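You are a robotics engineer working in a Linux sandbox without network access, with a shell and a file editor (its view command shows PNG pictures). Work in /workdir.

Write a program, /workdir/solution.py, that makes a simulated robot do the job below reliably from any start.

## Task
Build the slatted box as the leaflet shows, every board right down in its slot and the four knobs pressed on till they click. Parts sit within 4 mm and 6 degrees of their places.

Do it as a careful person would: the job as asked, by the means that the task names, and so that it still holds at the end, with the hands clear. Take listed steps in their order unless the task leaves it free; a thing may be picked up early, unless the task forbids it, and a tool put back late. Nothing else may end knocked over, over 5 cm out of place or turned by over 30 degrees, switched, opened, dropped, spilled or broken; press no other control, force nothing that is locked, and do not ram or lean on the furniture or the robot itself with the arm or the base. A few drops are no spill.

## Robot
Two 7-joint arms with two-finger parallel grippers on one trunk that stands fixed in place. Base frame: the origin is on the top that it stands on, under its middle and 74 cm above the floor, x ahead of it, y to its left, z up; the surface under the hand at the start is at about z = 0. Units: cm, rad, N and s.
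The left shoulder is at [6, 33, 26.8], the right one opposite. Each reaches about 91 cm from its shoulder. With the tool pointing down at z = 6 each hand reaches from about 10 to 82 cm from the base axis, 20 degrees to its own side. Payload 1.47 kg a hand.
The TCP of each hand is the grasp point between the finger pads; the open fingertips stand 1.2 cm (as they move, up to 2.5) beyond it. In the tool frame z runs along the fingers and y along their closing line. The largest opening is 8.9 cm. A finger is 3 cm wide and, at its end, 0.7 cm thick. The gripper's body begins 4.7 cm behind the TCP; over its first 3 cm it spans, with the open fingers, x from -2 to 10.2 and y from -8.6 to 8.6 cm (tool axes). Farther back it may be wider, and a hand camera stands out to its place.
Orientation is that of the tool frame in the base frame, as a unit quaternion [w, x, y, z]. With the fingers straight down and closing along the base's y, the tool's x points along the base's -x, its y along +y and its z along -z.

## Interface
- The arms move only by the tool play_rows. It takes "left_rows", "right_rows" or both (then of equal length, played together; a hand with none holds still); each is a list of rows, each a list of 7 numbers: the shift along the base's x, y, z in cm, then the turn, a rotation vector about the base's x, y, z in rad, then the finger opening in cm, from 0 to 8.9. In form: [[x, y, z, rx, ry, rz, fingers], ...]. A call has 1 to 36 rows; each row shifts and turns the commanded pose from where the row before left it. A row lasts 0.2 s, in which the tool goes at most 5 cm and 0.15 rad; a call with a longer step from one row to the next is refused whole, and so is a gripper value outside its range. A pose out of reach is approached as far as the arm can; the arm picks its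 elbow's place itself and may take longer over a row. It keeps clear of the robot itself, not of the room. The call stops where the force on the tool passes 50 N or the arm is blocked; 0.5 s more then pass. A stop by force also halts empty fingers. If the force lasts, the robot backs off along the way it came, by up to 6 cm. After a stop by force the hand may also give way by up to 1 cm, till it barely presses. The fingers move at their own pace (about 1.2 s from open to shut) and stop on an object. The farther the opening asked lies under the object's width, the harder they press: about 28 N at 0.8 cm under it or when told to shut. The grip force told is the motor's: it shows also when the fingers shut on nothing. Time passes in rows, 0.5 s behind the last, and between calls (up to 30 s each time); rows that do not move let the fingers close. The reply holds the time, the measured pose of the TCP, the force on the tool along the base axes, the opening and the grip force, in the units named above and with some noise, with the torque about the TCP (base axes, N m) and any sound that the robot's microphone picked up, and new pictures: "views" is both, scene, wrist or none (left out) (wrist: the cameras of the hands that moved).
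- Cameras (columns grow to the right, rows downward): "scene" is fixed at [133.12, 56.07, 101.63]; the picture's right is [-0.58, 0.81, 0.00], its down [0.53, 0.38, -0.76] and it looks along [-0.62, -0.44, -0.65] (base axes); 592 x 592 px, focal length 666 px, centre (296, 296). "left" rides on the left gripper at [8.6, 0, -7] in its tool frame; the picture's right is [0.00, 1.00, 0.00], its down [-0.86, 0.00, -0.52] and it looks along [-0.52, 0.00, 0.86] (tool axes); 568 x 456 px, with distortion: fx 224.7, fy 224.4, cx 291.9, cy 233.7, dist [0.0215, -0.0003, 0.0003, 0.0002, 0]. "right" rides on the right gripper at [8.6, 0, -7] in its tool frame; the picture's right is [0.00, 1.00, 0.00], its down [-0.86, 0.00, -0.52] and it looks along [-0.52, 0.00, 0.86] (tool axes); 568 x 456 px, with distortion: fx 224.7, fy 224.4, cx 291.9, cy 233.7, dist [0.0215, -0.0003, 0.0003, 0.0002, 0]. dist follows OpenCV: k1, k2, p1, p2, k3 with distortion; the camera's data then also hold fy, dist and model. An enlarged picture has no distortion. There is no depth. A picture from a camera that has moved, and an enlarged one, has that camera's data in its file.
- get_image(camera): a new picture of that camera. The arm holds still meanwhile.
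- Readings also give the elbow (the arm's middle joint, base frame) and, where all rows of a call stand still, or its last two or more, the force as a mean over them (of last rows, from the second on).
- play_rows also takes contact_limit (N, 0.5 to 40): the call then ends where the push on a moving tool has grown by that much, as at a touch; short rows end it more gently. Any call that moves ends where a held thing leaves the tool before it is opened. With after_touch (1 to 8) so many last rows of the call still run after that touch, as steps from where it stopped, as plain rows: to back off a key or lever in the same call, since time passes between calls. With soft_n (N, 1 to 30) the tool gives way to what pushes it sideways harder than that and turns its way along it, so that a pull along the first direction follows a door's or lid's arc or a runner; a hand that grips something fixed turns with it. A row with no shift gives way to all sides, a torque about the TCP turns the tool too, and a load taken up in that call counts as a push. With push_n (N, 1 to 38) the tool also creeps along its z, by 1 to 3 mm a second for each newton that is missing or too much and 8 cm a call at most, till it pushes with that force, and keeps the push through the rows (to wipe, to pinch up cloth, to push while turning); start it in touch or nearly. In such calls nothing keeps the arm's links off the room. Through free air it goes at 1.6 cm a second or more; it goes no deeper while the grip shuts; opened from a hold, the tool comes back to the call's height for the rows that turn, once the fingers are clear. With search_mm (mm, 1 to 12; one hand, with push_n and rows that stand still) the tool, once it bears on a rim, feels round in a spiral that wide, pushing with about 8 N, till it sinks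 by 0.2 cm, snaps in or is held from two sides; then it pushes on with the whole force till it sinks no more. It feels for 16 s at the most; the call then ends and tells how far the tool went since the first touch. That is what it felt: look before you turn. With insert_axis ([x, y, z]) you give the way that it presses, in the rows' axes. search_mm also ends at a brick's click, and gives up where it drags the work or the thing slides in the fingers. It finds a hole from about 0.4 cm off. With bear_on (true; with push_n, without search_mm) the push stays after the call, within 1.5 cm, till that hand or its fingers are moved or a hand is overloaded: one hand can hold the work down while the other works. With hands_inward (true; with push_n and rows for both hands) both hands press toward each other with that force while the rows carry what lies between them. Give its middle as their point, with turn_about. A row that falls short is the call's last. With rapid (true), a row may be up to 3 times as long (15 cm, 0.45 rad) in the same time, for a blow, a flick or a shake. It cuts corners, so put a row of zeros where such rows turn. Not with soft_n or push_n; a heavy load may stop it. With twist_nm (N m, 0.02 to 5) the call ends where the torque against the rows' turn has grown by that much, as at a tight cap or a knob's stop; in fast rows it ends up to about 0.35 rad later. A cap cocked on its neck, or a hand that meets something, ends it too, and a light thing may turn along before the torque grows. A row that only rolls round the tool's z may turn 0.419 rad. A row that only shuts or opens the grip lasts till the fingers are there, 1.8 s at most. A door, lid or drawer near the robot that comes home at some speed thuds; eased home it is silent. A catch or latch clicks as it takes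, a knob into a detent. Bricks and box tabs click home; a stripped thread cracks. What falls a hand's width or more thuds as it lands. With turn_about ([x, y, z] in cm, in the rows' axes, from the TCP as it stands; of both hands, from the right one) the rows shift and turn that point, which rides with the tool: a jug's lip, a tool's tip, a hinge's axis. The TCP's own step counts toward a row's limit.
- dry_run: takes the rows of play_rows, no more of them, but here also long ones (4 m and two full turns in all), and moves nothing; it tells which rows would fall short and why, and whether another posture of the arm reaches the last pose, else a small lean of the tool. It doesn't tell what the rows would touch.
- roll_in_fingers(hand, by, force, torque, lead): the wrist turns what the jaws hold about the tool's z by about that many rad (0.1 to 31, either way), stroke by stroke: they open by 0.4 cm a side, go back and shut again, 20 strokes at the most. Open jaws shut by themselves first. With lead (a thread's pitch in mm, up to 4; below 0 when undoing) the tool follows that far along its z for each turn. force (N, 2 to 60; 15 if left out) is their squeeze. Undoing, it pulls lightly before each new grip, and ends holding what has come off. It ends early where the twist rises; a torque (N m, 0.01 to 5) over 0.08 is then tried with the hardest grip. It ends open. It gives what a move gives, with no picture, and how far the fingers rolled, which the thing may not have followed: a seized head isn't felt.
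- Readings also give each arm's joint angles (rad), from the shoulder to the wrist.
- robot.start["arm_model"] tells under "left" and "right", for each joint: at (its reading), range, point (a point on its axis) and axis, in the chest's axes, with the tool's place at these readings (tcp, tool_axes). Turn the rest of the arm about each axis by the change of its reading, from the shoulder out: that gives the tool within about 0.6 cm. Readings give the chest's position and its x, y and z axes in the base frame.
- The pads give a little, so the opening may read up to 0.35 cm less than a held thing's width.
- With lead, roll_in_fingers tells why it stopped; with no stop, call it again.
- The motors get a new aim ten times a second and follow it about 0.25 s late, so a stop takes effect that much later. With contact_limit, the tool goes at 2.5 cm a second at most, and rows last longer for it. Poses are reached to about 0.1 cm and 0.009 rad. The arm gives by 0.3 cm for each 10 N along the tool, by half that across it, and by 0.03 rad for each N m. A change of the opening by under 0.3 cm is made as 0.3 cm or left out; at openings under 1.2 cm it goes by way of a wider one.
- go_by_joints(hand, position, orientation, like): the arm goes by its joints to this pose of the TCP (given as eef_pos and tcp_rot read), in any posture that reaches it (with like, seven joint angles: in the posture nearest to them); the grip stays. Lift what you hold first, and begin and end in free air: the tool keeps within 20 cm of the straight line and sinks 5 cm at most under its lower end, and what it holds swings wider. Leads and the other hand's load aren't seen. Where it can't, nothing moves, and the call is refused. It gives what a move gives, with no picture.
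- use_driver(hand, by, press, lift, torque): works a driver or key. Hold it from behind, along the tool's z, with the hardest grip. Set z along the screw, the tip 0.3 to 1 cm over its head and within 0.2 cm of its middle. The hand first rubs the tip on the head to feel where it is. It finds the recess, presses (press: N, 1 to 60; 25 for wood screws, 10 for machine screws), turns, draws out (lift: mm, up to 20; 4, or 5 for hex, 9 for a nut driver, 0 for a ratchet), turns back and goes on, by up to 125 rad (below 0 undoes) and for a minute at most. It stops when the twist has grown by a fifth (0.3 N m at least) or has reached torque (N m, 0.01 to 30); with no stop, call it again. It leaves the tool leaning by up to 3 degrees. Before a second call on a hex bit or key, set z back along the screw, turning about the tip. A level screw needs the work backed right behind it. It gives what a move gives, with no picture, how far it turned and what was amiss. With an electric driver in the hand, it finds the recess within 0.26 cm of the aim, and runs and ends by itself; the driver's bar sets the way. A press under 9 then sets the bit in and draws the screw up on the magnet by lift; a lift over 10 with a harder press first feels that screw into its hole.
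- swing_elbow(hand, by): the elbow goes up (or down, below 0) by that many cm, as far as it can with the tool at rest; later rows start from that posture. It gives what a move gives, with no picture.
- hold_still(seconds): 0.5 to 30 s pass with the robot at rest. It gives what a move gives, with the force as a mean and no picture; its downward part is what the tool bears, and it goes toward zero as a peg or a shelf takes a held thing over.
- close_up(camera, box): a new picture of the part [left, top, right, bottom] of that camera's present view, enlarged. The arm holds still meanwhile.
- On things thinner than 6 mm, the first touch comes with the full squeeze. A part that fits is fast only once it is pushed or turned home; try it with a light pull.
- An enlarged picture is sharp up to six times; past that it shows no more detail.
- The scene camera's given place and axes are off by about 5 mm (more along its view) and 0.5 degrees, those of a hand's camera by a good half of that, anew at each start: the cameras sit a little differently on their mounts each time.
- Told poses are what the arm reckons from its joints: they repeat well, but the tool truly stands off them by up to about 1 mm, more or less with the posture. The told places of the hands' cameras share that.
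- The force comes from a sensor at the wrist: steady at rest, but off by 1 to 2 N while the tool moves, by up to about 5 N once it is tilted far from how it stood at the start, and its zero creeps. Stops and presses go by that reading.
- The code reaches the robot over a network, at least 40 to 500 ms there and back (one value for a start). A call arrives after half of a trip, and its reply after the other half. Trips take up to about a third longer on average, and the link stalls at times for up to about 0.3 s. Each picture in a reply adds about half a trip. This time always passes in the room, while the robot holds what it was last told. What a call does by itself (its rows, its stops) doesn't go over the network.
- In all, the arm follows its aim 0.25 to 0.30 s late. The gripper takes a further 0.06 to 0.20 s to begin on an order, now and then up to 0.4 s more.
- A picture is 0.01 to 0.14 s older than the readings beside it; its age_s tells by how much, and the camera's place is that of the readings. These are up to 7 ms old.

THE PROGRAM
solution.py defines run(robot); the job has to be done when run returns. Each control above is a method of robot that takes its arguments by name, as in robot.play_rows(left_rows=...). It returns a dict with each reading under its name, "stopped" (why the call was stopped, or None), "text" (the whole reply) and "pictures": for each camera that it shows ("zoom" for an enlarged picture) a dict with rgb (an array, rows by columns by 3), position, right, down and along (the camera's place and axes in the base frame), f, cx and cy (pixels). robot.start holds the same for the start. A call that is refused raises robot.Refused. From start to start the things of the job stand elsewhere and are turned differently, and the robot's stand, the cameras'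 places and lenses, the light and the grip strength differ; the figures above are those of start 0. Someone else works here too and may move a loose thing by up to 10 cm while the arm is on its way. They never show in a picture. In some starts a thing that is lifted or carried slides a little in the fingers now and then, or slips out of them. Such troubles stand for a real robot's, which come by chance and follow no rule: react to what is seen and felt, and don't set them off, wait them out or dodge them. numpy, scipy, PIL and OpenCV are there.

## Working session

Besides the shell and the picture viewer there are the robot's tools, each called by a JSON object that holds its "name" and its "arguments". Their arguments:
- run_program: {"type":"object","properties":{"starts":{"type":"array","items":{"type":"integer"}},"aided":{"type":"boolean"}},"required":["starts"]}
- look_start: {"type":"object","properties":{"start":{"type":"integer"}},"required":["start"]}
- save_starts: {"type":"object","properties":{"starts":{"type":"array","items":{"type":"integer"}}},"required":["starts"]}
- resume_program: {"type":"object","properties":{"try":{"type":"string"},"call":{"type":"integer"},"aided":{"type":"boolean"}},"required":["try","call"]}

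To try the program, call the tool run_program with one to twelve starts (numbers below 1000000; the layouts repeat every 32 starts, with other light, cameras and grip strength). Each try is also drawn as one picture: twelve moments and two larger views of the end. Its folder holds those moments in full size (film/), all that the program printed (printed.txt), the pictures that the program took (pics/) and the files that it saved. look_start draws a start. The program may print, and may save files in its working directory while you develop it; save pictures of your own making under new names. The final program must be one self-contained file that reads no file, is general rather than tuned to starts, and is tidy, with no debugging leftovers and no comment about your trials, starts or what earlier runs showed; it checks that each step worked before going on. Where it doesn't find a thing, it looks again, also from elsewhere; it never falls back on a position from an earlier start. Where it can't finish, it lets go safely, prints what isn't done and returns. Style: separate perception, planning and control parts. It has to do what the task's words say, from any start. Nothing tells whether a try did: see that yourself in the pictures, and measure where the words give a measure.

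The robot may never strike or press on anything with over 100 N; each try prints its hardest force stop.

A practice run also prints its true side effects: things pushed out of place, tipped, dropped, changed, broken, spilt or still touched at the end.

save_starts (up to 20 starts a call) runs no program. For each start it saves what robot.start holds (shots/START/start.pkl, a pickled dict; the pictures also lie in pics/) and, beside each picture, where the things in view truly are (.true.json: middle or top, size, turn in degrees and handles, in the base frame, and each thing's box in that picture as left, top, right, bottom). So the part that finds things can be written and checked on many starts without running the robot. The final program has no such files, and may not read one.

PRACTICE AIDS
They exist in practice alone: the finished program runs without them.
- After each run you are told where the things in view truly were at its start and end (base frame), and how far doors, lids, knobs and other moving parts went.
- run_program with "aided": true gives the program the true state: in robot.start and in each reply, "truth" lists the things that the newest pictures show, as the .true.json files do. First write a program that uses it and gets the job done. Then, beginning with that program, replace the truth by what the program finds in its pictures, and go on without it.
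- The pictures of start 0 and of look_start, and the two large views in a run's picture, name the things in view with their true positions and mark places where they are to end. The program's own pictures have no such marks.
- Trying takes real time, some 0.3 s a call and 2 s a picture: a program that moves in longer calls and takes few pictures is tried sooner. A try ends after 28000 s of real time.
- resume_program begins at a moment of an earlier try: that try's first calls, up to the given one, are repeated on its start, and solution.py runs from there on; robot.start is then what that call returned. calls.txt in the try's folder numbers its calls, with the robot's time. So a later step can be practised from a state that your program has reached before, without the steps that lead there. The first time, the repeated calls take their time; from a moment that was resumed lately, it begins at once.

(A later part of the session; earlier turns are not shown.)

```bash
cd /workdir && cat src/c_perception.py
```

```text
# ======================================================================================================
# Perception: shapes are found by their colours, then laid onto the edges in the pictures
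# ======================================================================================================

# The hue of each paint as (log R/G, log B/G), with the table taken as white.
HUES = {"plain": (0.0, 0.0), "wood": (0.21, -0.32), "teal": (-0.22, -0.05), "sage": (-0.20, -0.18),
        "mint": (-0.41, -0.27), "cream": (0.06, -0.15), "pink": (0.43, 0.11)}
PAINTS = set(HUES) - {"plain"}
EDGE_STEP = 4.0               # pixels between the points at which an outline is checked

# How far a pose may be off, as three shifts (cm) and three turns (rad) in its own axes.
ON_TABLE = (2.0, 2.0, 0.08, 0.003, 0.003, 0.2)
ON_MOUNT = (0.3, 0.3, 0.3, 0.006, 0.006, 0.006)
IN_SLOT = (0.25, 0.08, 0.05, 0.015, 0.004, 0.015)
IN_HAND = (0.2, 0.04, 0.4, 0.004, 0.05, 0.004)
LET_GO = (0.1, 0.1, 0.5, 0.01, 0.005, 0.01)
FLAT = (2.0, 2.0, 0.02, 0.001, 0.001, 0.2)
FIXED = (1e-6,) * 6


class Camera:
    """What has been learnt about a camera: how it truly sits on its mount, and its colour cast."""

    def __init__(self):
        self.mount = np.eye(4)
        self.cast = None


class View:
    """An undistorted picture and where it was taken from; `blockers` stand in front of the lens."""

    def __init__(self, camera, picture, blockers=()):
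        self.camera, self.blockers = camera, list(blockers)
        self.rgb = picture["rgb"].astype(np.float32)
        self.focal = picture["f"]
        self.centre = np.array([picture["cx"], picture["cy"]]) - 0.5
        self.told = np.eye(4)
        self.told[:3] = np.column_stack([picture[key] for key in ("right", "down", "along", "position")])

    @property
    def pose(self):
        return self.told @ self.camera.mount

    def project(self, points):
        """The pixels and the depths of points."""
        local = apply(inverse(self.pose), points)
        return self.centre + self.focal * local[..., :2] / np.maximum(local[..., 2:], 0.1), local[..., 2]

    def rays(self, pixels):
        rays = np.column_stack([(pixels - self.centre) / self.focal, np.ones(len(pixels))]) @ self.pose[:3, :3].T
        return rays / np.linalg.norm(rays, axis=1)[:, None]

    def contains(self, pixels, margin=4):
        return ((pixels > margin) & (pixels < np.array(self.rgb.shape[1::-1]) - margin)).all(-1)

    def trace(self, pixels, scene):
        """For each pixel the distance, the thing and the colour that ought to show there."""
        rays = self.rays(pixels)
        distance = np.full(len(rays), np.inf)
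        owner, colour = np.full(len(rays), None), np.full(len(rays), "plain", object)
        for thing in [*scene, *self.blockers]:
            into = inverse(thing.pose)
            origin, local_rays = apply(into, self.pose[:3, 3]), rays @ into[:3, :3].T
            for solid in thing.solids:
                entry = solid.entry(origin, local_rays)
                nearer = entry < distance
                distance[nearer], owner[nearer], colour[nearer] = entry[nearer], thing, solid.colour
        return distance, owner, colour

    def mask_without(self, things):
        """Zero where these things show, one elsewhere."""
        mask = np.ones(self.rgb.shape[:2], np.float32)
        for thing in things:
            for solid in thing.solids:
                pixels, depth = self.project(apply(thing.pose, solid.skin))
                if (depth > 1).sum() > 2:
                    cv2.fillConvexPoly(mask, cv2.convexHull(pixels[depth > 1].astype(np.int32)), 0)
        return cv2.erode(mask, np.ones((5, 5)))

    @cached_property
    def hue(self):
        level = np.log(cv2.GaussianBlur(self.rgb, (0, 0), 0.9) + 4)
        hue = level[..., [0, 2]] - level[..., [1]]
        if self.camera.cast is None:
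            table = self.project(np.mgrid[40:70, -45:45, 0:1].reshape(3, -1).T)[0]
            table = table[self.contains(table)][None]
            brightness = sample(level[..., 1], table)[0]
            self.camera.cast = np.median(sample(hue, table)[0][brightness > np.percentile(brightness, 30)], axis=0)
        return hue - self.camera.cast

    @cached_property
    def likeness(self):
        """For each paint, how likely each pixel is to show it."""
        odds = {paint: (1 + (hue_gap(self.hue, paint) / 0.11) ** 2) ** -4 for paint in HUES}
        total = sum(odds.values()) + 1e-4
        return {paint: (value / total).astype(np.float32) for paint, value in odds.items()}


def hue_gap(hues, paint):
    """How far hues lie from a paint's, which deepens in the shade."""
    pure = np.array(HUES[paint], np.float32)
    shade = np.clip(hues @ pure / (pure @ pure + 1e-9), 0.85, 1.5)
    return np.linalg.norm(hues - shade[..., None] * pure, axis=-1)


def sample(image, pixels):
    return cv2.remap(np.ascontiguousarray(image), pixels.astype(np.float32), None, cv2.INTER_LINEAR,
                     borderMode=cv2.BORDER_REPLICATE)


def walk_round(view, ring):
    """Points at even steps of pixels round a closed line, and its outward normals in the picture."""
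    pixels, depth = view.project(ring)
    sides = np.roll(pixels, -1, 0) - pixels
    lengths = np.linalg.norm(sides, axis=1) + 1e-9
    ends = np.cumsum(lengths)
    stations = np.arange(EDGE_STEP / 2, ends[-1], EDGE_STEP)
    side = np.searchsorted(ends, stations)
    share = 1 - (ends[side] - stations) / lengths[side]
    after = (side + 1) % len(ring)
    share = share * depth[side] / (share * depth[side] + (1 - share) * depth[after])
    points = ring[side] + share[:, None] * (ring[after] - ring[side])
    sense = np.sign(cv2.contourArea(pixels.astype(np.float32), oriented=True))
    return points, sense * np.column_stack([sides[side, 1], -sides[side, 0]]) / lengths[side, None]


@dataclass
class Edge:
    """A stretch of a thing's outline in a view."""
    points: np.ndarray
    normals: np.ndarray       # outward, in the picture
    paint: str                # within it, or "hole"
    backdrop: np.ndarray      # the hues beyond it


def outline(view, thing, scene):
    """The edges of a thing that ought to show in a view."""
    loops = []
    for solid in thing.solids:
        corners = apply(thing.pose, solid.corners)
        pixels, depth = view.project(corners)
        if solid.colour in PAINTS and depth.min() > 1:
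            loops.append((corners[cv2.convexHull(pixels.astype(np.float32), returnPoints=False)[:, 0]], solid.colour))
    if thing.kind == "floor" and loops:
        square = np.array([(-1, -1), (1, -1), (1, 1), (-1, 1)])
        loops += [(apply(thing.pose, np.column_stack([middle + square * half, [FLOOR_TOP] * 4])), "hole")
                  for middle, half in FLOOR_HOLES]
    for ring, paint in loops:
        points, normals = walk_round(view, ring)
        inside = view.contains(view.project(points)[0], margin=6)
        points, normals = points[inside], normals[inside]
        if len(points):
            pixels = view.project(points)[0]
            traced = view.trace(np.vstack([pixels - 1.5 * normals, pixels + 3 * normals]), scene)
            (_, beyond), (owner, neighbour), (within, without) = (np.split(values, 2) for values in traced)
            if paint == "hole":
                shows = (owner == thing) & (neighbour == thing)
            else:
                shows = (owner == thing) & (within == paint) & (without != paint)
                shows &= beyond > np.linalg.norm(points - view.pose[:3, 3], axis=1) - 1.0
            if shows.any():
                backdrop = np.array([HUES.get(colour, HUES["plain"]) for colour in without[shows]])
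                yield Edge(points[shows], normals[shows], paint, backdrop)


def find_edge(view, edge, reach):
    """Where, within `reach` along the normals, the paint really ends: the pixels, and whether it does."""
    pixels, depth = view.project(edge.points)
    span = np.clip(reach * view.focal / depth, 2.5, 60)[:, None]
    steps = np.arange(-int(span.max()) - 6, int(span.max()) + 7)
    lines = pixels[:, None] + steps[None, :, None] * edge.normals[:, None]
    profile = sample(view.rgb, lines)
    slope = gaussian_filter1d(profile, 0.9, axis=1, order=1)
    contrast = np.linalg.norm(slope, axis=2) / (gaussian_filter1d(profile.mean(2), 2.0, axis=1) + 40)
    if edge.paint == "hole":
        wooden = 1 - hue_gap(sample(view.hue, lines), "wood") / 0.3
        ending = np.roll(wooden, -3, axis=1) * (slope.sum(2) > 0)
    else:
        gap = hue_gap(sample(view.hue, lines), edge.paint) / (hue_gap(edge.backdrop, edge.paint)[:, None] + 0.02)
        match = gaussian_filter1d(np.maximum(1 - gap, 0), 0.8, axis=1)
        ending = np.roll(match, 3, axis=1) - np.roll(match, -3, axis=1)
    peaks = (contrast >= np.roll(contrast, 1, axis=1)) & (contrast >= np.roll(contrast, -1, axis=1))
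    usable = peaks & (np.abs(steps) <= span) & (ending > 0.25) & (contrast > 0.025) & view.contains(lines)
    merit = np.where(usable, ending * np.sqrt(contrast) / (1 + (steps / span) ** 2), 0)
    rows, best = np.arange(len(pixels)), np.clip(merit.argmax(1), 1, len(steps) - 2)
    before, at, after = (contrast[rows, best + k] for k in (-1, 0, 1))
    exact = steps[best] + np.clip(0.5 * (before - after) / np.minimum(before - 2 * at + after, -1e-9), -0.5, 0.5)
    return pixels + exact[:, None] * edge.normals, merit.max(1) > 0


def fit(views, things, scene, spread, reach=1.0, pivot=None, calibrate=False):
    """Moves things as one body, about the pivot or the first of them, till their outlines meet the edges.

    With `calibrate` the views' camera is moved on its mount as well.
    """
    start = (things[0].pose if pivot is None else pivot).copy()
    relative = [inverse(start) @ thing.pose for thing in things]
    camera = views[0].camera
    mount, body, state = camera.mount, start, np.zeros(12)
    stiffness = np.r_[spread, ON_MOUNT if calibrate else FIXED] ** -2.0
    for span in np.geomspace(reach, 0.12, 3 + int(3 * reach)):
        matches = []
        for view, thing in itertools.product(views, things):
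            for edge in outline(view, thing, scene):
                targets, found = find_edge(view, edge, span)
                matches.append((view, apply(inverse(body), edge.points[found]), edge.normals[found], targets[found]))
        for _ in range(4):
            curvature, gradient = np.diag(stiffness), stiffness * state
            for view, points, normals, targets in matches:
                into_view = inverse(view.pose) @ body
                local = apply(into_view, points)
                pixel = local[:, 2] / view.focal
                miss = (normals * (view.centre + local[:, :2] / pixel[:, None] - targets)).sum(1) * pixel
                pull = np.column_stack([normals, -(normals * local[:, :2]).sum(1) / local[:, 2]])
                own_pull = pull @ into_view[:3, :3]
                slopes = np.hstack([own_pull, np.cross(points, own_pull), -pull, -np.cross(local, pull)])
                weights = 2 * pixel / (0.025 ** 2 + (0.3 * pixel) ** 2) / (1 + (miss / (span / 3 + pixel / 2)) ** 2) ** 2
                curvature = curvature + slopes.T @ (weights[:, None] * slopes)
                gradient = gradient + slopes.T @ (weights * miss)
            state = state - np.linalg.solve(curvature, gradient)
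            body = start @ small_motion(state[:6])
            if calibrate:
                camera.mount = mount @ small_motion(state[6:])
        for thing, place in zip(things, relative):
            thing.pose = body @ place


def outline_met(views, things, scene):
    """How many cm of the things' outlines ought to show in the views, and how many of them do."""
    due = met = 0.0
    for view, thing in itertools.product(views, things):
        for edge in outline(view, thing, scene):
            lengths = EDGE_STEP * view.project(edge.points)[1] / view.focal
            due, met = due + lengths.sum(), met + lengths[find_edge(view, edge, 0.12)[1]].sum()
    return due, met


def agreement(views, things, scene):
    """The share of the things' outlines that the views bear out; zero if too little of them shows."""
    due, met = outline_met(views, things, scene)
    return met / due if due > 2.0 else 0.0


def likely_poses(views, things, others, count):
    """The poses on the table of the first thing at which the things, as one body, best match their colours.

    Colours that the others account for are left out.
    """
    cell, margin = 0.5, 60
    grid = np.mgrid[15:85:cell, -70:70:cell].transpose(1, 2, 0)
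    marks = [(point, solid.colour) for thing in things for solid in thing.solids if solid.colour in PAINTS
             for point in apply(inverse(things[0].pose) @ thing.pose,
                                solid.skin + 0.35 * np.tanh(solid.centre - solid.skin))]
    marks = [marks[i] for i in np.random.default_rng(0).permutation(len(marks))[:200]]
    masks = [view.mask_without([*others, *view.blockers]) for view in views]

    @lru_cache(None)
    def layer(height, paint):
        total, seen = 0.06, 0.3
        for view, mask in zip(views, masks):
            pixels, depth = view.project(np.dstack([grid, np.full(grid.shape[:2], height)]))
            shows = view.contains(pixels) * (depth > 1) * sample(mask, pixels)
            painted = 0.7 * view.likeness[paint] + 0.3 * (1 - view.likeness["plain"])
            total, seen = total + shows * sample(painted, pixels), seen + shows
        return np.pad((total / seen).astype(np.float32), margin)

    yaws = [0] if things[0].kind == "knob" else range(0, 360, 5)
    scores = np.zeros((len(yaws), *grid.shape[:2]), np.float32)
    for score, yaw in zip(scores, yaws):
        for (x, y, z), (_, colour) in zip(apply(frame(yaw=yaw), [point for point, _ in marks]), marks):
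            i, j = margin + round(x / cell), margin + round(y / cell)
            score += layer(round(2 * z) / 2, colour)[i:i + grid.shape[0], j:j + grid.shape[1]]
    poses = []
    for _ in range(count):
        k, i, j = np.unravel_index(scores.argmax(), scores.shape)
        poses.append(frame([*grid[i, j], 0], yaws[k]))
        like = np.abs(wrap(np.array(yaws) - yaws[k])) < 25
        scores[like, max(i - 5, 0):i + 6, max(j - 5, 0):j + 6] = 0
    return poses


def carry_along(things, pose):
    """Moves things as one body so that the first comes to the pose."""
    motion = pose @ inverse(things[0].pose)
    for thing in things:
        thing.pose = motion @ thing.pose


def locate(views, things, others, count=4):
    """Looks for things that stand together anywhere on the table: (agreement, pose of the first), best first."""
    before, scene, results = things[0].pose, [*things, *others], []
    for pose in likely_poses(views, things, others, count):
        carry_along(things, pose)
        fit(views, things, scene, ON_TABLE, reach=1.5)
        due, met = outline_met(views, things, scene)
        results.append((2 * met - due, met / max(due, 5.0), things[0].pose))
    carry_along(things, before)
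    return [result[1:] for result in sorted(results, key=lambda result: -result[0])]


def groove_turn(view, post, scene):
    """By how much a post has to be turned for its grooves to be where they show; None if that isn't plain."""
    def shade(xs, ys):
        spots = apply(post.pose, [(x, y, POST_TOP) for x in xs for y in ys])
        pixels = view.project(spots)[0]
        shows = view.contains(pixels) & (view.trace(pixels, [t for t in scene if t is not post])[0]
                                         > np.linalg.norm(spots - view.pose[:3, 3], axis=1))
        return np.log(sample(view.rgb, pixels[None])[0] + 4) if shows.all() else None

    deep, across = np.linspace(0.8, 1.15, 3), np.linspace(-0.55, 0.0, 4)
    corners = shade((-1.1, -0.95, 0.95, 1.1), (-1.1, -0.95, 0.95, 1.1))
    merits = {}
    for turn, (sx, sy) in {0: (1, 1), 90: (-1, 1), 180: (-1, -1), -90: (1, -1)}.items():
        grooves = [shade(sx * deep, sy * across), shade(sx * across, sy * deep)]
        if corners is None or any(groove is None for groove in grooves):
            return None
        merits[turn] = min(np.median(np.linalg.norm(groove - np.median(corners, axis=0), axis=1)) for groove in grooves)
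    best, second = sorted(merits, key=merits.get, reverse=True)[:2]
    return best if merits[best] > 1.5 * merits[second] + 0.05 else None


def flattened(pose):
    return frame((*pose[:2, 3], 0), yaw_of(pose))


class Scene:
    """All that is known to be on the table or in a hand."""

    def __init__(self):
        self.things = []

    def of_kind(self, kind):
        return [thing for thing in self.things if thing.kind == kind]

    def group(self, thing):
        """The things that stand or move together with this one, the lowest first."""
        base = thing.support or thing
        return [base, *(other for other in self.things if other.support is base)]

    def apart_from(self, things):
        return [thing for thing in self.things if thing not in things]

    def discover(self, views, kind):
        """Takes note of the floor board, the leaflet or a holder with its parts, if the views show it."""
        base = Thing(kind, frame())
        depth, slots = HOLDERS.get(kind, (0, ()))
        group = [base, *(Thing(part, frame(place), PLAIN_POST if part == "post" else None,
                               Seat(part, frame(place), base, depth, FITTING_TURNS[part])) for part, place in slots)]
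        share, pose = locate(views, group, self.things)[0]
        if share > 0.55:
            carry_along(group, pose)
            self.things += group

    def discover_knobs(self, views):
        """Takes note of the knobs on the table that weren't known."""
        for share, pose in locate(views, [Thing("knob", frame())], self.things, count=10):
            if share > 0.7 and all(np.linalg.norm((pose - knob.pose)[:3, 3]) > 2 for knob in self.of_kind("knob")):
                self.things.append(Thing("knob", flattened(pose)))

    def track(self, views, thing, reach=1.2):
        """Brings the pose of a thing and its group up to date; False if it isn't about where it was."""
        group = self.group(thing)
        before = group[0].pose
        carry_along(group, flattened(before))
        fit(views, group, self.things, ON_TABLE, reach)
        if agreement(views, group, self.things) > 0.65:
            return True
        carry_along(group, before)
        return False

    def relocate(self, views, thing):
        """Finds a thing and its group that have been moved; False if the views don't show them."""
        group = self.group(thing)
        poses = [pose for share, pose in locate(views, group, self.apart_from(group), count=6) if share > 0.65]
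        if poses:
            alike = [pose for pose in poses if np.linalg.norm((pose - poses[0])[:2, 3]) < 0.7]
            carry_along(group, min(alike, key=lambda pose: abs(yaw_of(inverse(group[0].pose) @ pose))))
        return bool(poses)

    def calibrate(self, views, floor):
        """Learns from views of the floor board how their camera sits on its mount; False if they disagree."""
        camera, before = views[0].camera, floor.pose
        floor.pose = flattened(before)
        fit(views, [floor], self.things, FLAT, reach=2.0, calibrate=True)
        if all(agreement([view], [floor], self.things) > 0.8 for view in views):
            return True
        camera.mount, floor.pose = np.eye(4), before
        return False

    def read_grooves(self, view):
        for post in self.things:
            if post.solids is PLAIN_POST:
                turn = groove_turn(view, post, self.things)
                if turn is not None:
                    post.pose, post.solids = post.pose @ frame(yaw=turn), SHAPES["post"]

    def misfit(self, views, part):
        """How far a part shows from where it is believed to be; infinite if it doesn't show there."""
        believed = part.pose
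        fit(views, [part], self.things, LET_GO, reach=1.0)
        share, shift = agreement(views, [part], self.things), (part.pose - believed)[:3, 3]
        part.pose = believed
        return np.linalg.norm(shift) if share > 0.55 else np.inf
```

```bash
cd /workdir && cat src/d_planning.py src/e_control.py
```

```text
# ======================================================================================================
# Planning: which hand takes which part to which seat, with what grasp and along what way
# ======================================================================================================

SIDES = ("left", "right")
SHOULDERS = {"left": np.array([6, 33, 26.8]), "right": np.array([6, -33, 26.8])}
UPPER_ARM, FOREARM, LINK_RADIUS = 29.8, 35.1, 5.0
ELBOW_CRANK = 0.178           # rad by which the elbow lies ahead of the upper arm's axis
STRETCH_RANGE = (13.0, 62.0)  # of the wrist from the shoulder
TWIST_LIMIT = 140.0           # of the hand against the arm
CARRY_HEIGHT = 15.0           # of a carried part's foot: clear of the box and the holders
TILTS = {0: 0.0, 10: 0.6, 20: 1.6, 30: 3.5, 38: 7.0, -10: 1.5, -20: 3.0, -30: 5.0}    # and what they cost
STOPOVER_COST = 7.0
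LEG_ROWS = 16                 # a way of more rows is split, so that the elbow can be raised in between
OPENINGS = {"post": 4.2, "divider": 2.6, "end board": 2.6, "green slat": 2.4, "cream slat": 2.4, "knob": 4.4}
WIDTHS = {"post": 2.6, "divider": 0.7, "end board": 0.7, "green slat": 0.7, "cream slat": 0.7, "knob": 2.9}


def bearing(side, position):
    return np.degrees(np.arctan2(*(np.asarray(position) - SHOULDERS[side])[[1, 0]]))


def twist(side, tool):
    return wrap(heading_of(tool) - bearing(side, tool[:3, 3]))


def wrist_of(side, tool):
    behind = tool[:3, 3] - 24.7 * tool[:3, 2]
    inward = SHOULDERS[side] - behind
    inward = inward - (inward @ tool[:3, 2]) * tool[:3, 2]
    return behind + 7.6 * inward / np.linalg.norm(inward)


def strain(side, tool):
    """How awkward a pose of the tool is for an arm; infinite out of its reach."""
    stretch = np.linalg.norm(wrist_of(side, tool) - SHOULDERS[side])
    turn = abs(twist(side, tool))
    if not STRETCH_RANGE[0] <= stretch <= STRETCH_RANGE[1] or turn > TWIST_LIMIT:
        return np.inf
    return (turn / 100) ** 2 + (max(stretch - 55, 0) / 5) ** 2


def top_elbow(side, tool):
    """Where the elbow is when it is as high as it can be."""
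    shoulder, wrist = SHOULDERS[side], wrist_of(side, tool)
    stretch = np.linalg.norm(wrist - shoulder)
    along = (wrist - shoulder) / stretch
    up = np.array([0, 0, 1]) - along[2] * along
    out = (stretch ** 2 + UPPER_ARM ** 2 - FOREARM ** 2) / (2 * stretch)
    return shoulder + out * along + np.sqrt(max(UPPER_ARM ** 2 - out ** 2, 0)) * up / np.linalg.norm(up)


def links_of(side, tool):
    """Points along the upper arm, which begins to the left of the shoulder, and the forearm; the elbow is up."""
    shoulder, elbow, wrist = SHOULDERS[side], top_elbow(side, tool), wrist_of(side, tool)
    left = np.cross((0, 0, 1), wrist - shoulder)
    left /= np.linalg.norm(left)
    top = shoulder + Rotation.from_rotvec(-ELBOW_CRANK * left).apply(elbow - shoulder)
    return np.vstack([np.linspace(shoulder + 3.5 * left, top, 14), np.linspace(elbow, wrist, 10)[:-2]])


def gap_between(moving, obstacles):
    """The least gap between a thing and obstacles, as far as it is under 3 cm."""
    gap, skin = 3.0, moving.skin()
    for obstacle in obstacles:
        other = obstacle.skin()
        low, high = np.maximum(skin.min(0), other.min(0)) - gap, np.minimum(skin.max(0), other.max(0)) + gap
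        for points, body in ((skin, obstacle), (other, moving)):
            near = ((points > low) & (points < high)).all(1)
            if near.any():
                gap = min(gap, body.distance(points[near]).min())
    return gap


def crowding(side, tool, opening, obstacles, load=None):
    """What it costs that the arm, the hand or its load come close to things; infinite where they touch."""
    bodies = [Thing("hand", tool, [*hand_shape(opening), CAMERA_HOUSING])]
    if load:
        bodies.append(Thing(load[0].kind, tool @ load[1]))
    stands = [thing for thing in obstacles if thing.kind == "leaflet"]
    others = [thing for thing in obstacles if thing not in stands]
    room = min([(cdist(stand.skin(), links_of(side, tool)).min() - LINK_RADIUS) / 2.5 for stand in stands] + [1.0])
    for body in bodies:
        room = min(room, gap_between(body, stands) / 1.2, gap_between(body, others) / 0.25) if room > 0 else room
    return 30 * (1 - room) if room > 0 else np.inf


def grasps(kind):
    """The ways to hold a kind of part: (cost, the tool's pose in the part's frame)."""
    for tilt, cost in TILTS.items():
        lowest = 2.5 * np.cos(np.radians(tilt)) + 1.6 * abs(np.sin(np.radians(tilt)))   # the fingers below the TCP
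        if kind == "post":
            for heading in (0, 90, 180, 270):
                yield cost, tool_pose((0, 0, 9.4), heading, tilt)
                yield cost + 0.5, tool_pose((0, 0, 10.2), heading, tilt)
        elif kind == "knob":
            yield cost, tool_pose((0, 0, lowest + 0.2), 0, tilt)
        elif kind in ("divider", "end board"):
            yield cost, tool_pose((0, 0, 8.2), 0, tilt)
        else:
            for offset, extra in ((3.2, 0.0), (4.2, 0.4), (5.2, 1.0), (6.2, 2.0), (-3.2, 4.0)):
                yield cost + extra, tool_pose((offset, 0, lowest + 2.25), 0, tilt)
                yield cost + extra + 0.5, tool_pose((offset, 0, lowest + 2.6), 0, tilt)


def hover_over(pose, grasp, support):
    """The tool's pose with a part at carrying height over this pose.

    The way up is plumb out of a support, and along the tool from the bare table.
    """
    tool = pose @ grasp
    way = tool[:3, 2] / tool[2, 2] if support is None else np.array([0, 0, 1.0])
    return shifted(tool, way * (CARRY_HEIGHT - pose[2, 3]))


def best_turn(side, kind, grasp, pose, support, turns, obstacles):
    """The best of the turns of a part at this pose for the hand to come down on it: (cost, turn)."""
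    ways = {turn: (pose @ frame(yaw=turn) @ grasp, hover_over(pose @ frame(yaw=turn), grasp, support)) for turn in turns}
    best = (np.inf, 0)
    for effort, turn in sorted((max(strain(side, tool) for tool in way), turn) for turn, way in ways.items()):
        cost = effort
        for tool in np.linspace(*ways[turn], 5):
            if cost < best[0]:
                cost = max(cost, effort + crowding(side, tool, OPENINGS[kind], obstacles))
        best = min(best, (cost, turn))
    return best


@dataclass
class Transfer:
    """One hand's taking of a part to a seat; the part is first turned as its symmetry allows."""
    cost: float
    side: str
    part: Thing
    seat: Seat
    grasp: np.ndarray
    pick_turn: float


def best_transfer(things, parts, seat):
    """The easiest way to bring one of the parts to the seat with one hand; None if there is none."""
    best = None
    for side, (cost, grasp) in itertools.product(SIDES, sorted(grasps(seat.kind), key=lambda way: way[0])):
        limit = best.cost if best else np.inf
        if cost < limit:
            others = [thing for thing in things if thing not in parts]
            cost += best_turn(side, seat.kind, grasp, seat.pose, seat.support, seat.turns, others)[0]
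        for part in parts if cost < limit else ():
            others = [thing for thing in things if thing is not part]
            extra, turn = best_turn(side, part.kind, grasp, part.pose, part.support, SYMMETRY[part.kind], others)
            if cost + extra < limit:
                best, limit = Transfer(cost + extra, side, part, seat, grasp, turn), cost + extra
    return best


def stopovers(things, seat, free_seats):
    """Where a part bound for this seat may be put down, to be taken on with another grasp or hand."""
    if seat.kind == "knob":
        spots = [frame((x, y, 0)) for x in (44, 52, 60) for y in range(-24, 25, 6)]
        return [Seat("knob", spot, None, 0.0, SYMMETRY["knob"]) for spot in spots
                if gap_between(Thing("knob", spot), things) >= 3.0]
    return [Seat(other.kind, other.place, other.support, other.depth, FITTING_TURNS[other.kind])
            for other in free_seats if other is not seat]


def plan_for_seat(things, parts, seat, free_seats):
    """The first transfer on the way to filling the seat, and the cost of the whole way."""
    direct = best_transfer(things, parts, seat)
    best = (direct.cost if direct else np.inf, direct)
    if best[0] < STOPOVER_COST:
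        return best
    for stop in stopovers(things, seat, free_seats):
        waiting = Thing(seat.kind, stop.pose, seat=stop)
        second = best_transfer([*things, waiting], [waiting], seat)
        first = second and STOPOVER_COST + second.cost < best[0] and best_transfer(things, parts, stop)
        if first and STOPOVER_COST + first.cost + second.cost < best[0]:
            best = (STOPOVER_COST + first.cost + second.cost, first)
    return best


def next_transfer(things, parts, free_seats):
    """What to do next with the parts of one kind: the hardest seat comes first, while others can be stopovers."""
    def is_open(seat):
        return all(np.linalg.norm(part.position - seat.pose[:3, 3]) > 1 for part in parts)

    open_seats = [seat for seat in free_seats if is_open(seat)]
    plans = [plan_for_seat(things, parts, seat, open_seats) for seat in open_seats]
    plans = [plan for plan in plans if plan[1]]
    return max(plans, key=lambda plan: plan[0])[1] if plans else None


def sweep(side, start, goal, stride=3.5):
    """Poses from the start to the goal, eased at both ends; the hand turns the way its joint allows."""
    ends = np.array([[*tool[:3, 3], bearing(side, tool[:3, 3]) + twist(side, tool), tilt_of(tool)]
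                     for tool in (start, goal)])
    change = ends[1] - ends[0]
    strides = max(np.linalg.norm(change[:3]) / stride, np.linalg.norm(change[3:]) / 7.5)
    speeds = np.array([min(k + 1, int(strides) + 3 - k, 2) for k in range(int(strides) + 3)], float)
    between = ends[0] + np.cumsum(speeds)[:-1, None] / speeds.sum() * change
    return [tool_pose(row[:3], row[3], row[4]) for row in between] + [goal]


def route(side, start, goal, opening, obstacles, load=None):
    """Stations between two poses at carrying height or above: straight, else round the leaflet's stand or over it."""
    def ahead(tool):
        return shifted(tool, (max(50 - tool[0, 3], 0), 0, 0))

    def cost_of(stations):
        poses = [pose for leg in zip([start, *stations], stations) for pose in sweep(side, *leg)]
        return max(crowding(side, pose, opening, stands, load) for pose in poses[1:-1])

    stands = [thing for thing in obstacles if thing.kind == "leaflet"]
    best = (np.inf, [goal])
    for detour in ([], [ahead(goal)], [ahead(start)], [ahead(start), ahead(goal)],
                   [at_height(start, 40), at_height(goal, 40)]):
        if best[0] > 0:
            best = min(best, (cost_of([*detour, goal]), [*detour, goal]), key=lambda way: way[0])
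    stations = []
    for leg in zip([start, *best[1]], best[1]):
        poses = sweep(side, *leg)
        stations += [poses[stretch[-1]] for stretch in np.array_split(range(len(poses)), 1 + len(poses) // LEG_ROWS)]
    return stations


def viewpoint(side, target, turn, height):
    """A pose of the tool in reach, turned so against the arm, from which its camera looks at the target."""
    tilt = 15.0
    heading = bearing(side, target) + turn
    offset = 6.5 - (height + 9 - target[2]) * np.tan(np.radians(31 - tilt))
    tool = shifted(tool_pose((*target[:2], height), heading, tilt), apply(frame(yaw=heading), (-offset, 0, 0)))
    while np.linalg.norm(wrist_of(side, tool) - SHOULDERS[side]) > STRETCH_RANGE[1] - 2:
        tool = shifted(tool, apply(frame(yaw=bearing(side, tool[:3, 3])), (-1, 0, 0)))
    return tool


def own_side(side, x, y, z, heading=0.0, tilt=0.0):
    """A pose given for the left hand, mirrored for the right."""
    sign = 1 if side == "left" else -1
    return tool_pose((x, sign * y, z), sign * heading, tilt)


RESTS = {side: own_side(side, 36, 50, 32) for side in SIDES}
LOOKOUTS = [{side: own_side(side, *pose) for side in SIDES}
            for pose in ((54, 27, 36, 0, 5), (42, 44, 38, 0, 5), (62, 14, 33, 0, 15), (52, 30, 36, 90, 0))]


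# ======================================================================================================
# Control
# ======================================================================================================

ROWS_PER_CALL = 36


class Dropped(Exception):
    """A part has left the fingers."""


class Arm:
    """One arm with its hand and camera: the last readings, and the moves that it makes."""

    def __init__(self, robot, side):
        self.robot, self.side = robot, side
        self.camera = Camera()
        self.asked_opening = 8.9
        self.load = None          # the part in the fingers and its pose in the tool frame
        self.clicks = 0           # how many have been heard
        self.take_in(robot.start)
        self.aim = self.tool      # the commanded pose, from which the next rows count
        self.lens = robot.start["pictures"][side]
        self.lens_in_tool = inverse(self.tool) @ View(self.camera, self.lens).told

    def take_in(self, reply):
        w, x, y, z = reply[f"{self.side}_tcp_rot"]
        self.tool = frame(reply[f"{self.side}_eef_pos"])
        self.tool[:3, :3] = Rotation.from_quat([x, y, z, w]).as_matrix()
        self.opening = reply[f"{self.side}_opening"]
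        self.elbow = np.array(reply[f"{self.side}_elbow"])
        self.wrist_roll = reply[f"{self.side}_joint angles"][-1]
        self.clicks += "snap" in str(reply.get("heard"))
        if self.load:
            self.load[0].pose = self.tool @ self.load[1]
            if "left the tool" in str(reply["stopped"]) or not self.holds(self.load[0].kind):
                self.load, self.aim = None, self.tool
                raise Dropped

    def send(self, steps, **options):
        """Plays rows of shifts and turns; tells why they were stopped, if they were."""
        rows = np.round([[*step, self.asked_opening] for step in steps], 5).tolist()
        reply = self.robot.play_rows(**{f"{self.side}_rows": rows}, **options)
        self.take_in(reply)
        return reply["stopped"]

    def play(self, poses, **options):
        """Takes the tool through the poses; tells why it stopped, if it did."""
        for first in range(0, len(poses), ROWS_PER_CALL):
            batch = poses[first:first + ROWS_PER_CALL]
            stopped = self.send([step_between(*pair) for pair in zip([self.aim, *batch], batch)], **options)
            miss = step_between(batch[-1], self.tool)
            self.aim = self.tool if stopped or np.linalg.norm(miss) > 0.2 else stepped(batch[-1], 0.4 * miss)
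            if stopped:
                return stopped
        return None

    def glide(self, *goals, stride=2.0):
        stations = [self.aim, *goals]
        return self.play([pose for leg in zip(stations, goals) for pose in sweep(self.side, *leg, stride)])

    def untwist(self):
        """Rolls the hand to the middle of its joint's range."""
        turn = self.wrist_roll * (1 if self.side == "right" else -1)
        self.play([stepped(self.aim, (0, 0, 0, 0, 0, turn * share)) for share in np.linspace(0, 1, 13)[1:]])

    def raise_elbow(self):
        """The elbow drifts as the arm moves; up, it keeps the arm off the leaflet's stand."""
        if np.linalg.norm(self.elbow - top_elbow(self.side, self.tool)) > 4:
            self.take_in(self.robot.swing_elbow(hand=self.side, by=30))
            self.aim = self.tool

    def rise(self, height, stride=2.0):
        return self.glide(shifted(self.aim, (0, 0, height)), stride=stride)

    def feel_along(self, shift, limit, stride=0.5):
        """Shifts the tool unless the push on it grows by the limit; True at such a touch."""
        count = int(np.linalg.norm(shift) / stride) + 1
        poses = [shifted(self.aim, np.multiply(shift, k / count)) for k in range(1, count + 1)]
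        return bool(self.play(poses, contact_limit=limit))

    def settle(self, goal, points=((0, 0, 0),), tolerance=0.1):
        """Takes out what is left of the error, sideways, of these points of the tool frame."""
        for _ in range(3):
            if np.linalg.norm((apply(goal, points) - apply(self.tool, points))[:, :2], axis=1).max() <= tolerance:
                break
            self.play([goal])

    def press(self, forces):
        """Presses down with these forces in turn till it clicks, and eases off: the tool's pose at the last force.

        The arm gives sideways under the load, which is steered against.
        """
        start, clicks = self.tool, self.clicks
        for force in forces:
            drift = (self.tool - start)[:2, 3]
            self.send([(*(-drift / 4), 0, 0, 0, 0)] * 6, push_n=force, insert_axis=[0, 0, -1])
            if self.clicks > clicks:
                break
        pressed = self.tool
        self.send([(0, 0, 1, 0, 0, 0)] * (2 + force // 10))
        self.aim = self.tool
        return pressed

    def grip(self, opening):
        self.asked_opening = opening
        self.play([self.aim])

    def holds(self, kind):
        return abs(self.opening - WIDTHS[kind]) < 0.3

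    def look(self, things=()):
        """A picture, enlarged as far as it still takes in these things."""
        size = np.array(self.lens["rgb"].shape[1::-1])
        low, high = np.zeros(2), size
        if things:
            local = apply(inverse(self.tool @ self.lens_in_tool), np.vstack([thing.skin() for thing in things]))
            local[:, 2] = np.maximum(local[:, 2], 1)
            slopes = np.vstack([(local[:, :2] + margin) / local[:, 2:] for margin in (-1.0, 1.0)])
            pixels = np.clip(self.lens["f"] * slopes + (self.lens["cx"], self.lens["cy"]), 0, size)
            half = size / 2 * max(np.max(np.ptp(pixels, axis=0) / size), 1 / 5)
            middle = np.clip((pixels.min(0) + pixels.max(0)) / 2, half, size - half)
            low, high = middle - half, middle + half
        reply = self.robot.close_up(camera=self.side, box=[int(round(value)) for value in (*low, *high)])
        hand = Thing("hand", self.tool, hand_shape(round(self.opening, 1)))
        return View(self.camera, reply["pictures"]["zoom"], [hand])
```

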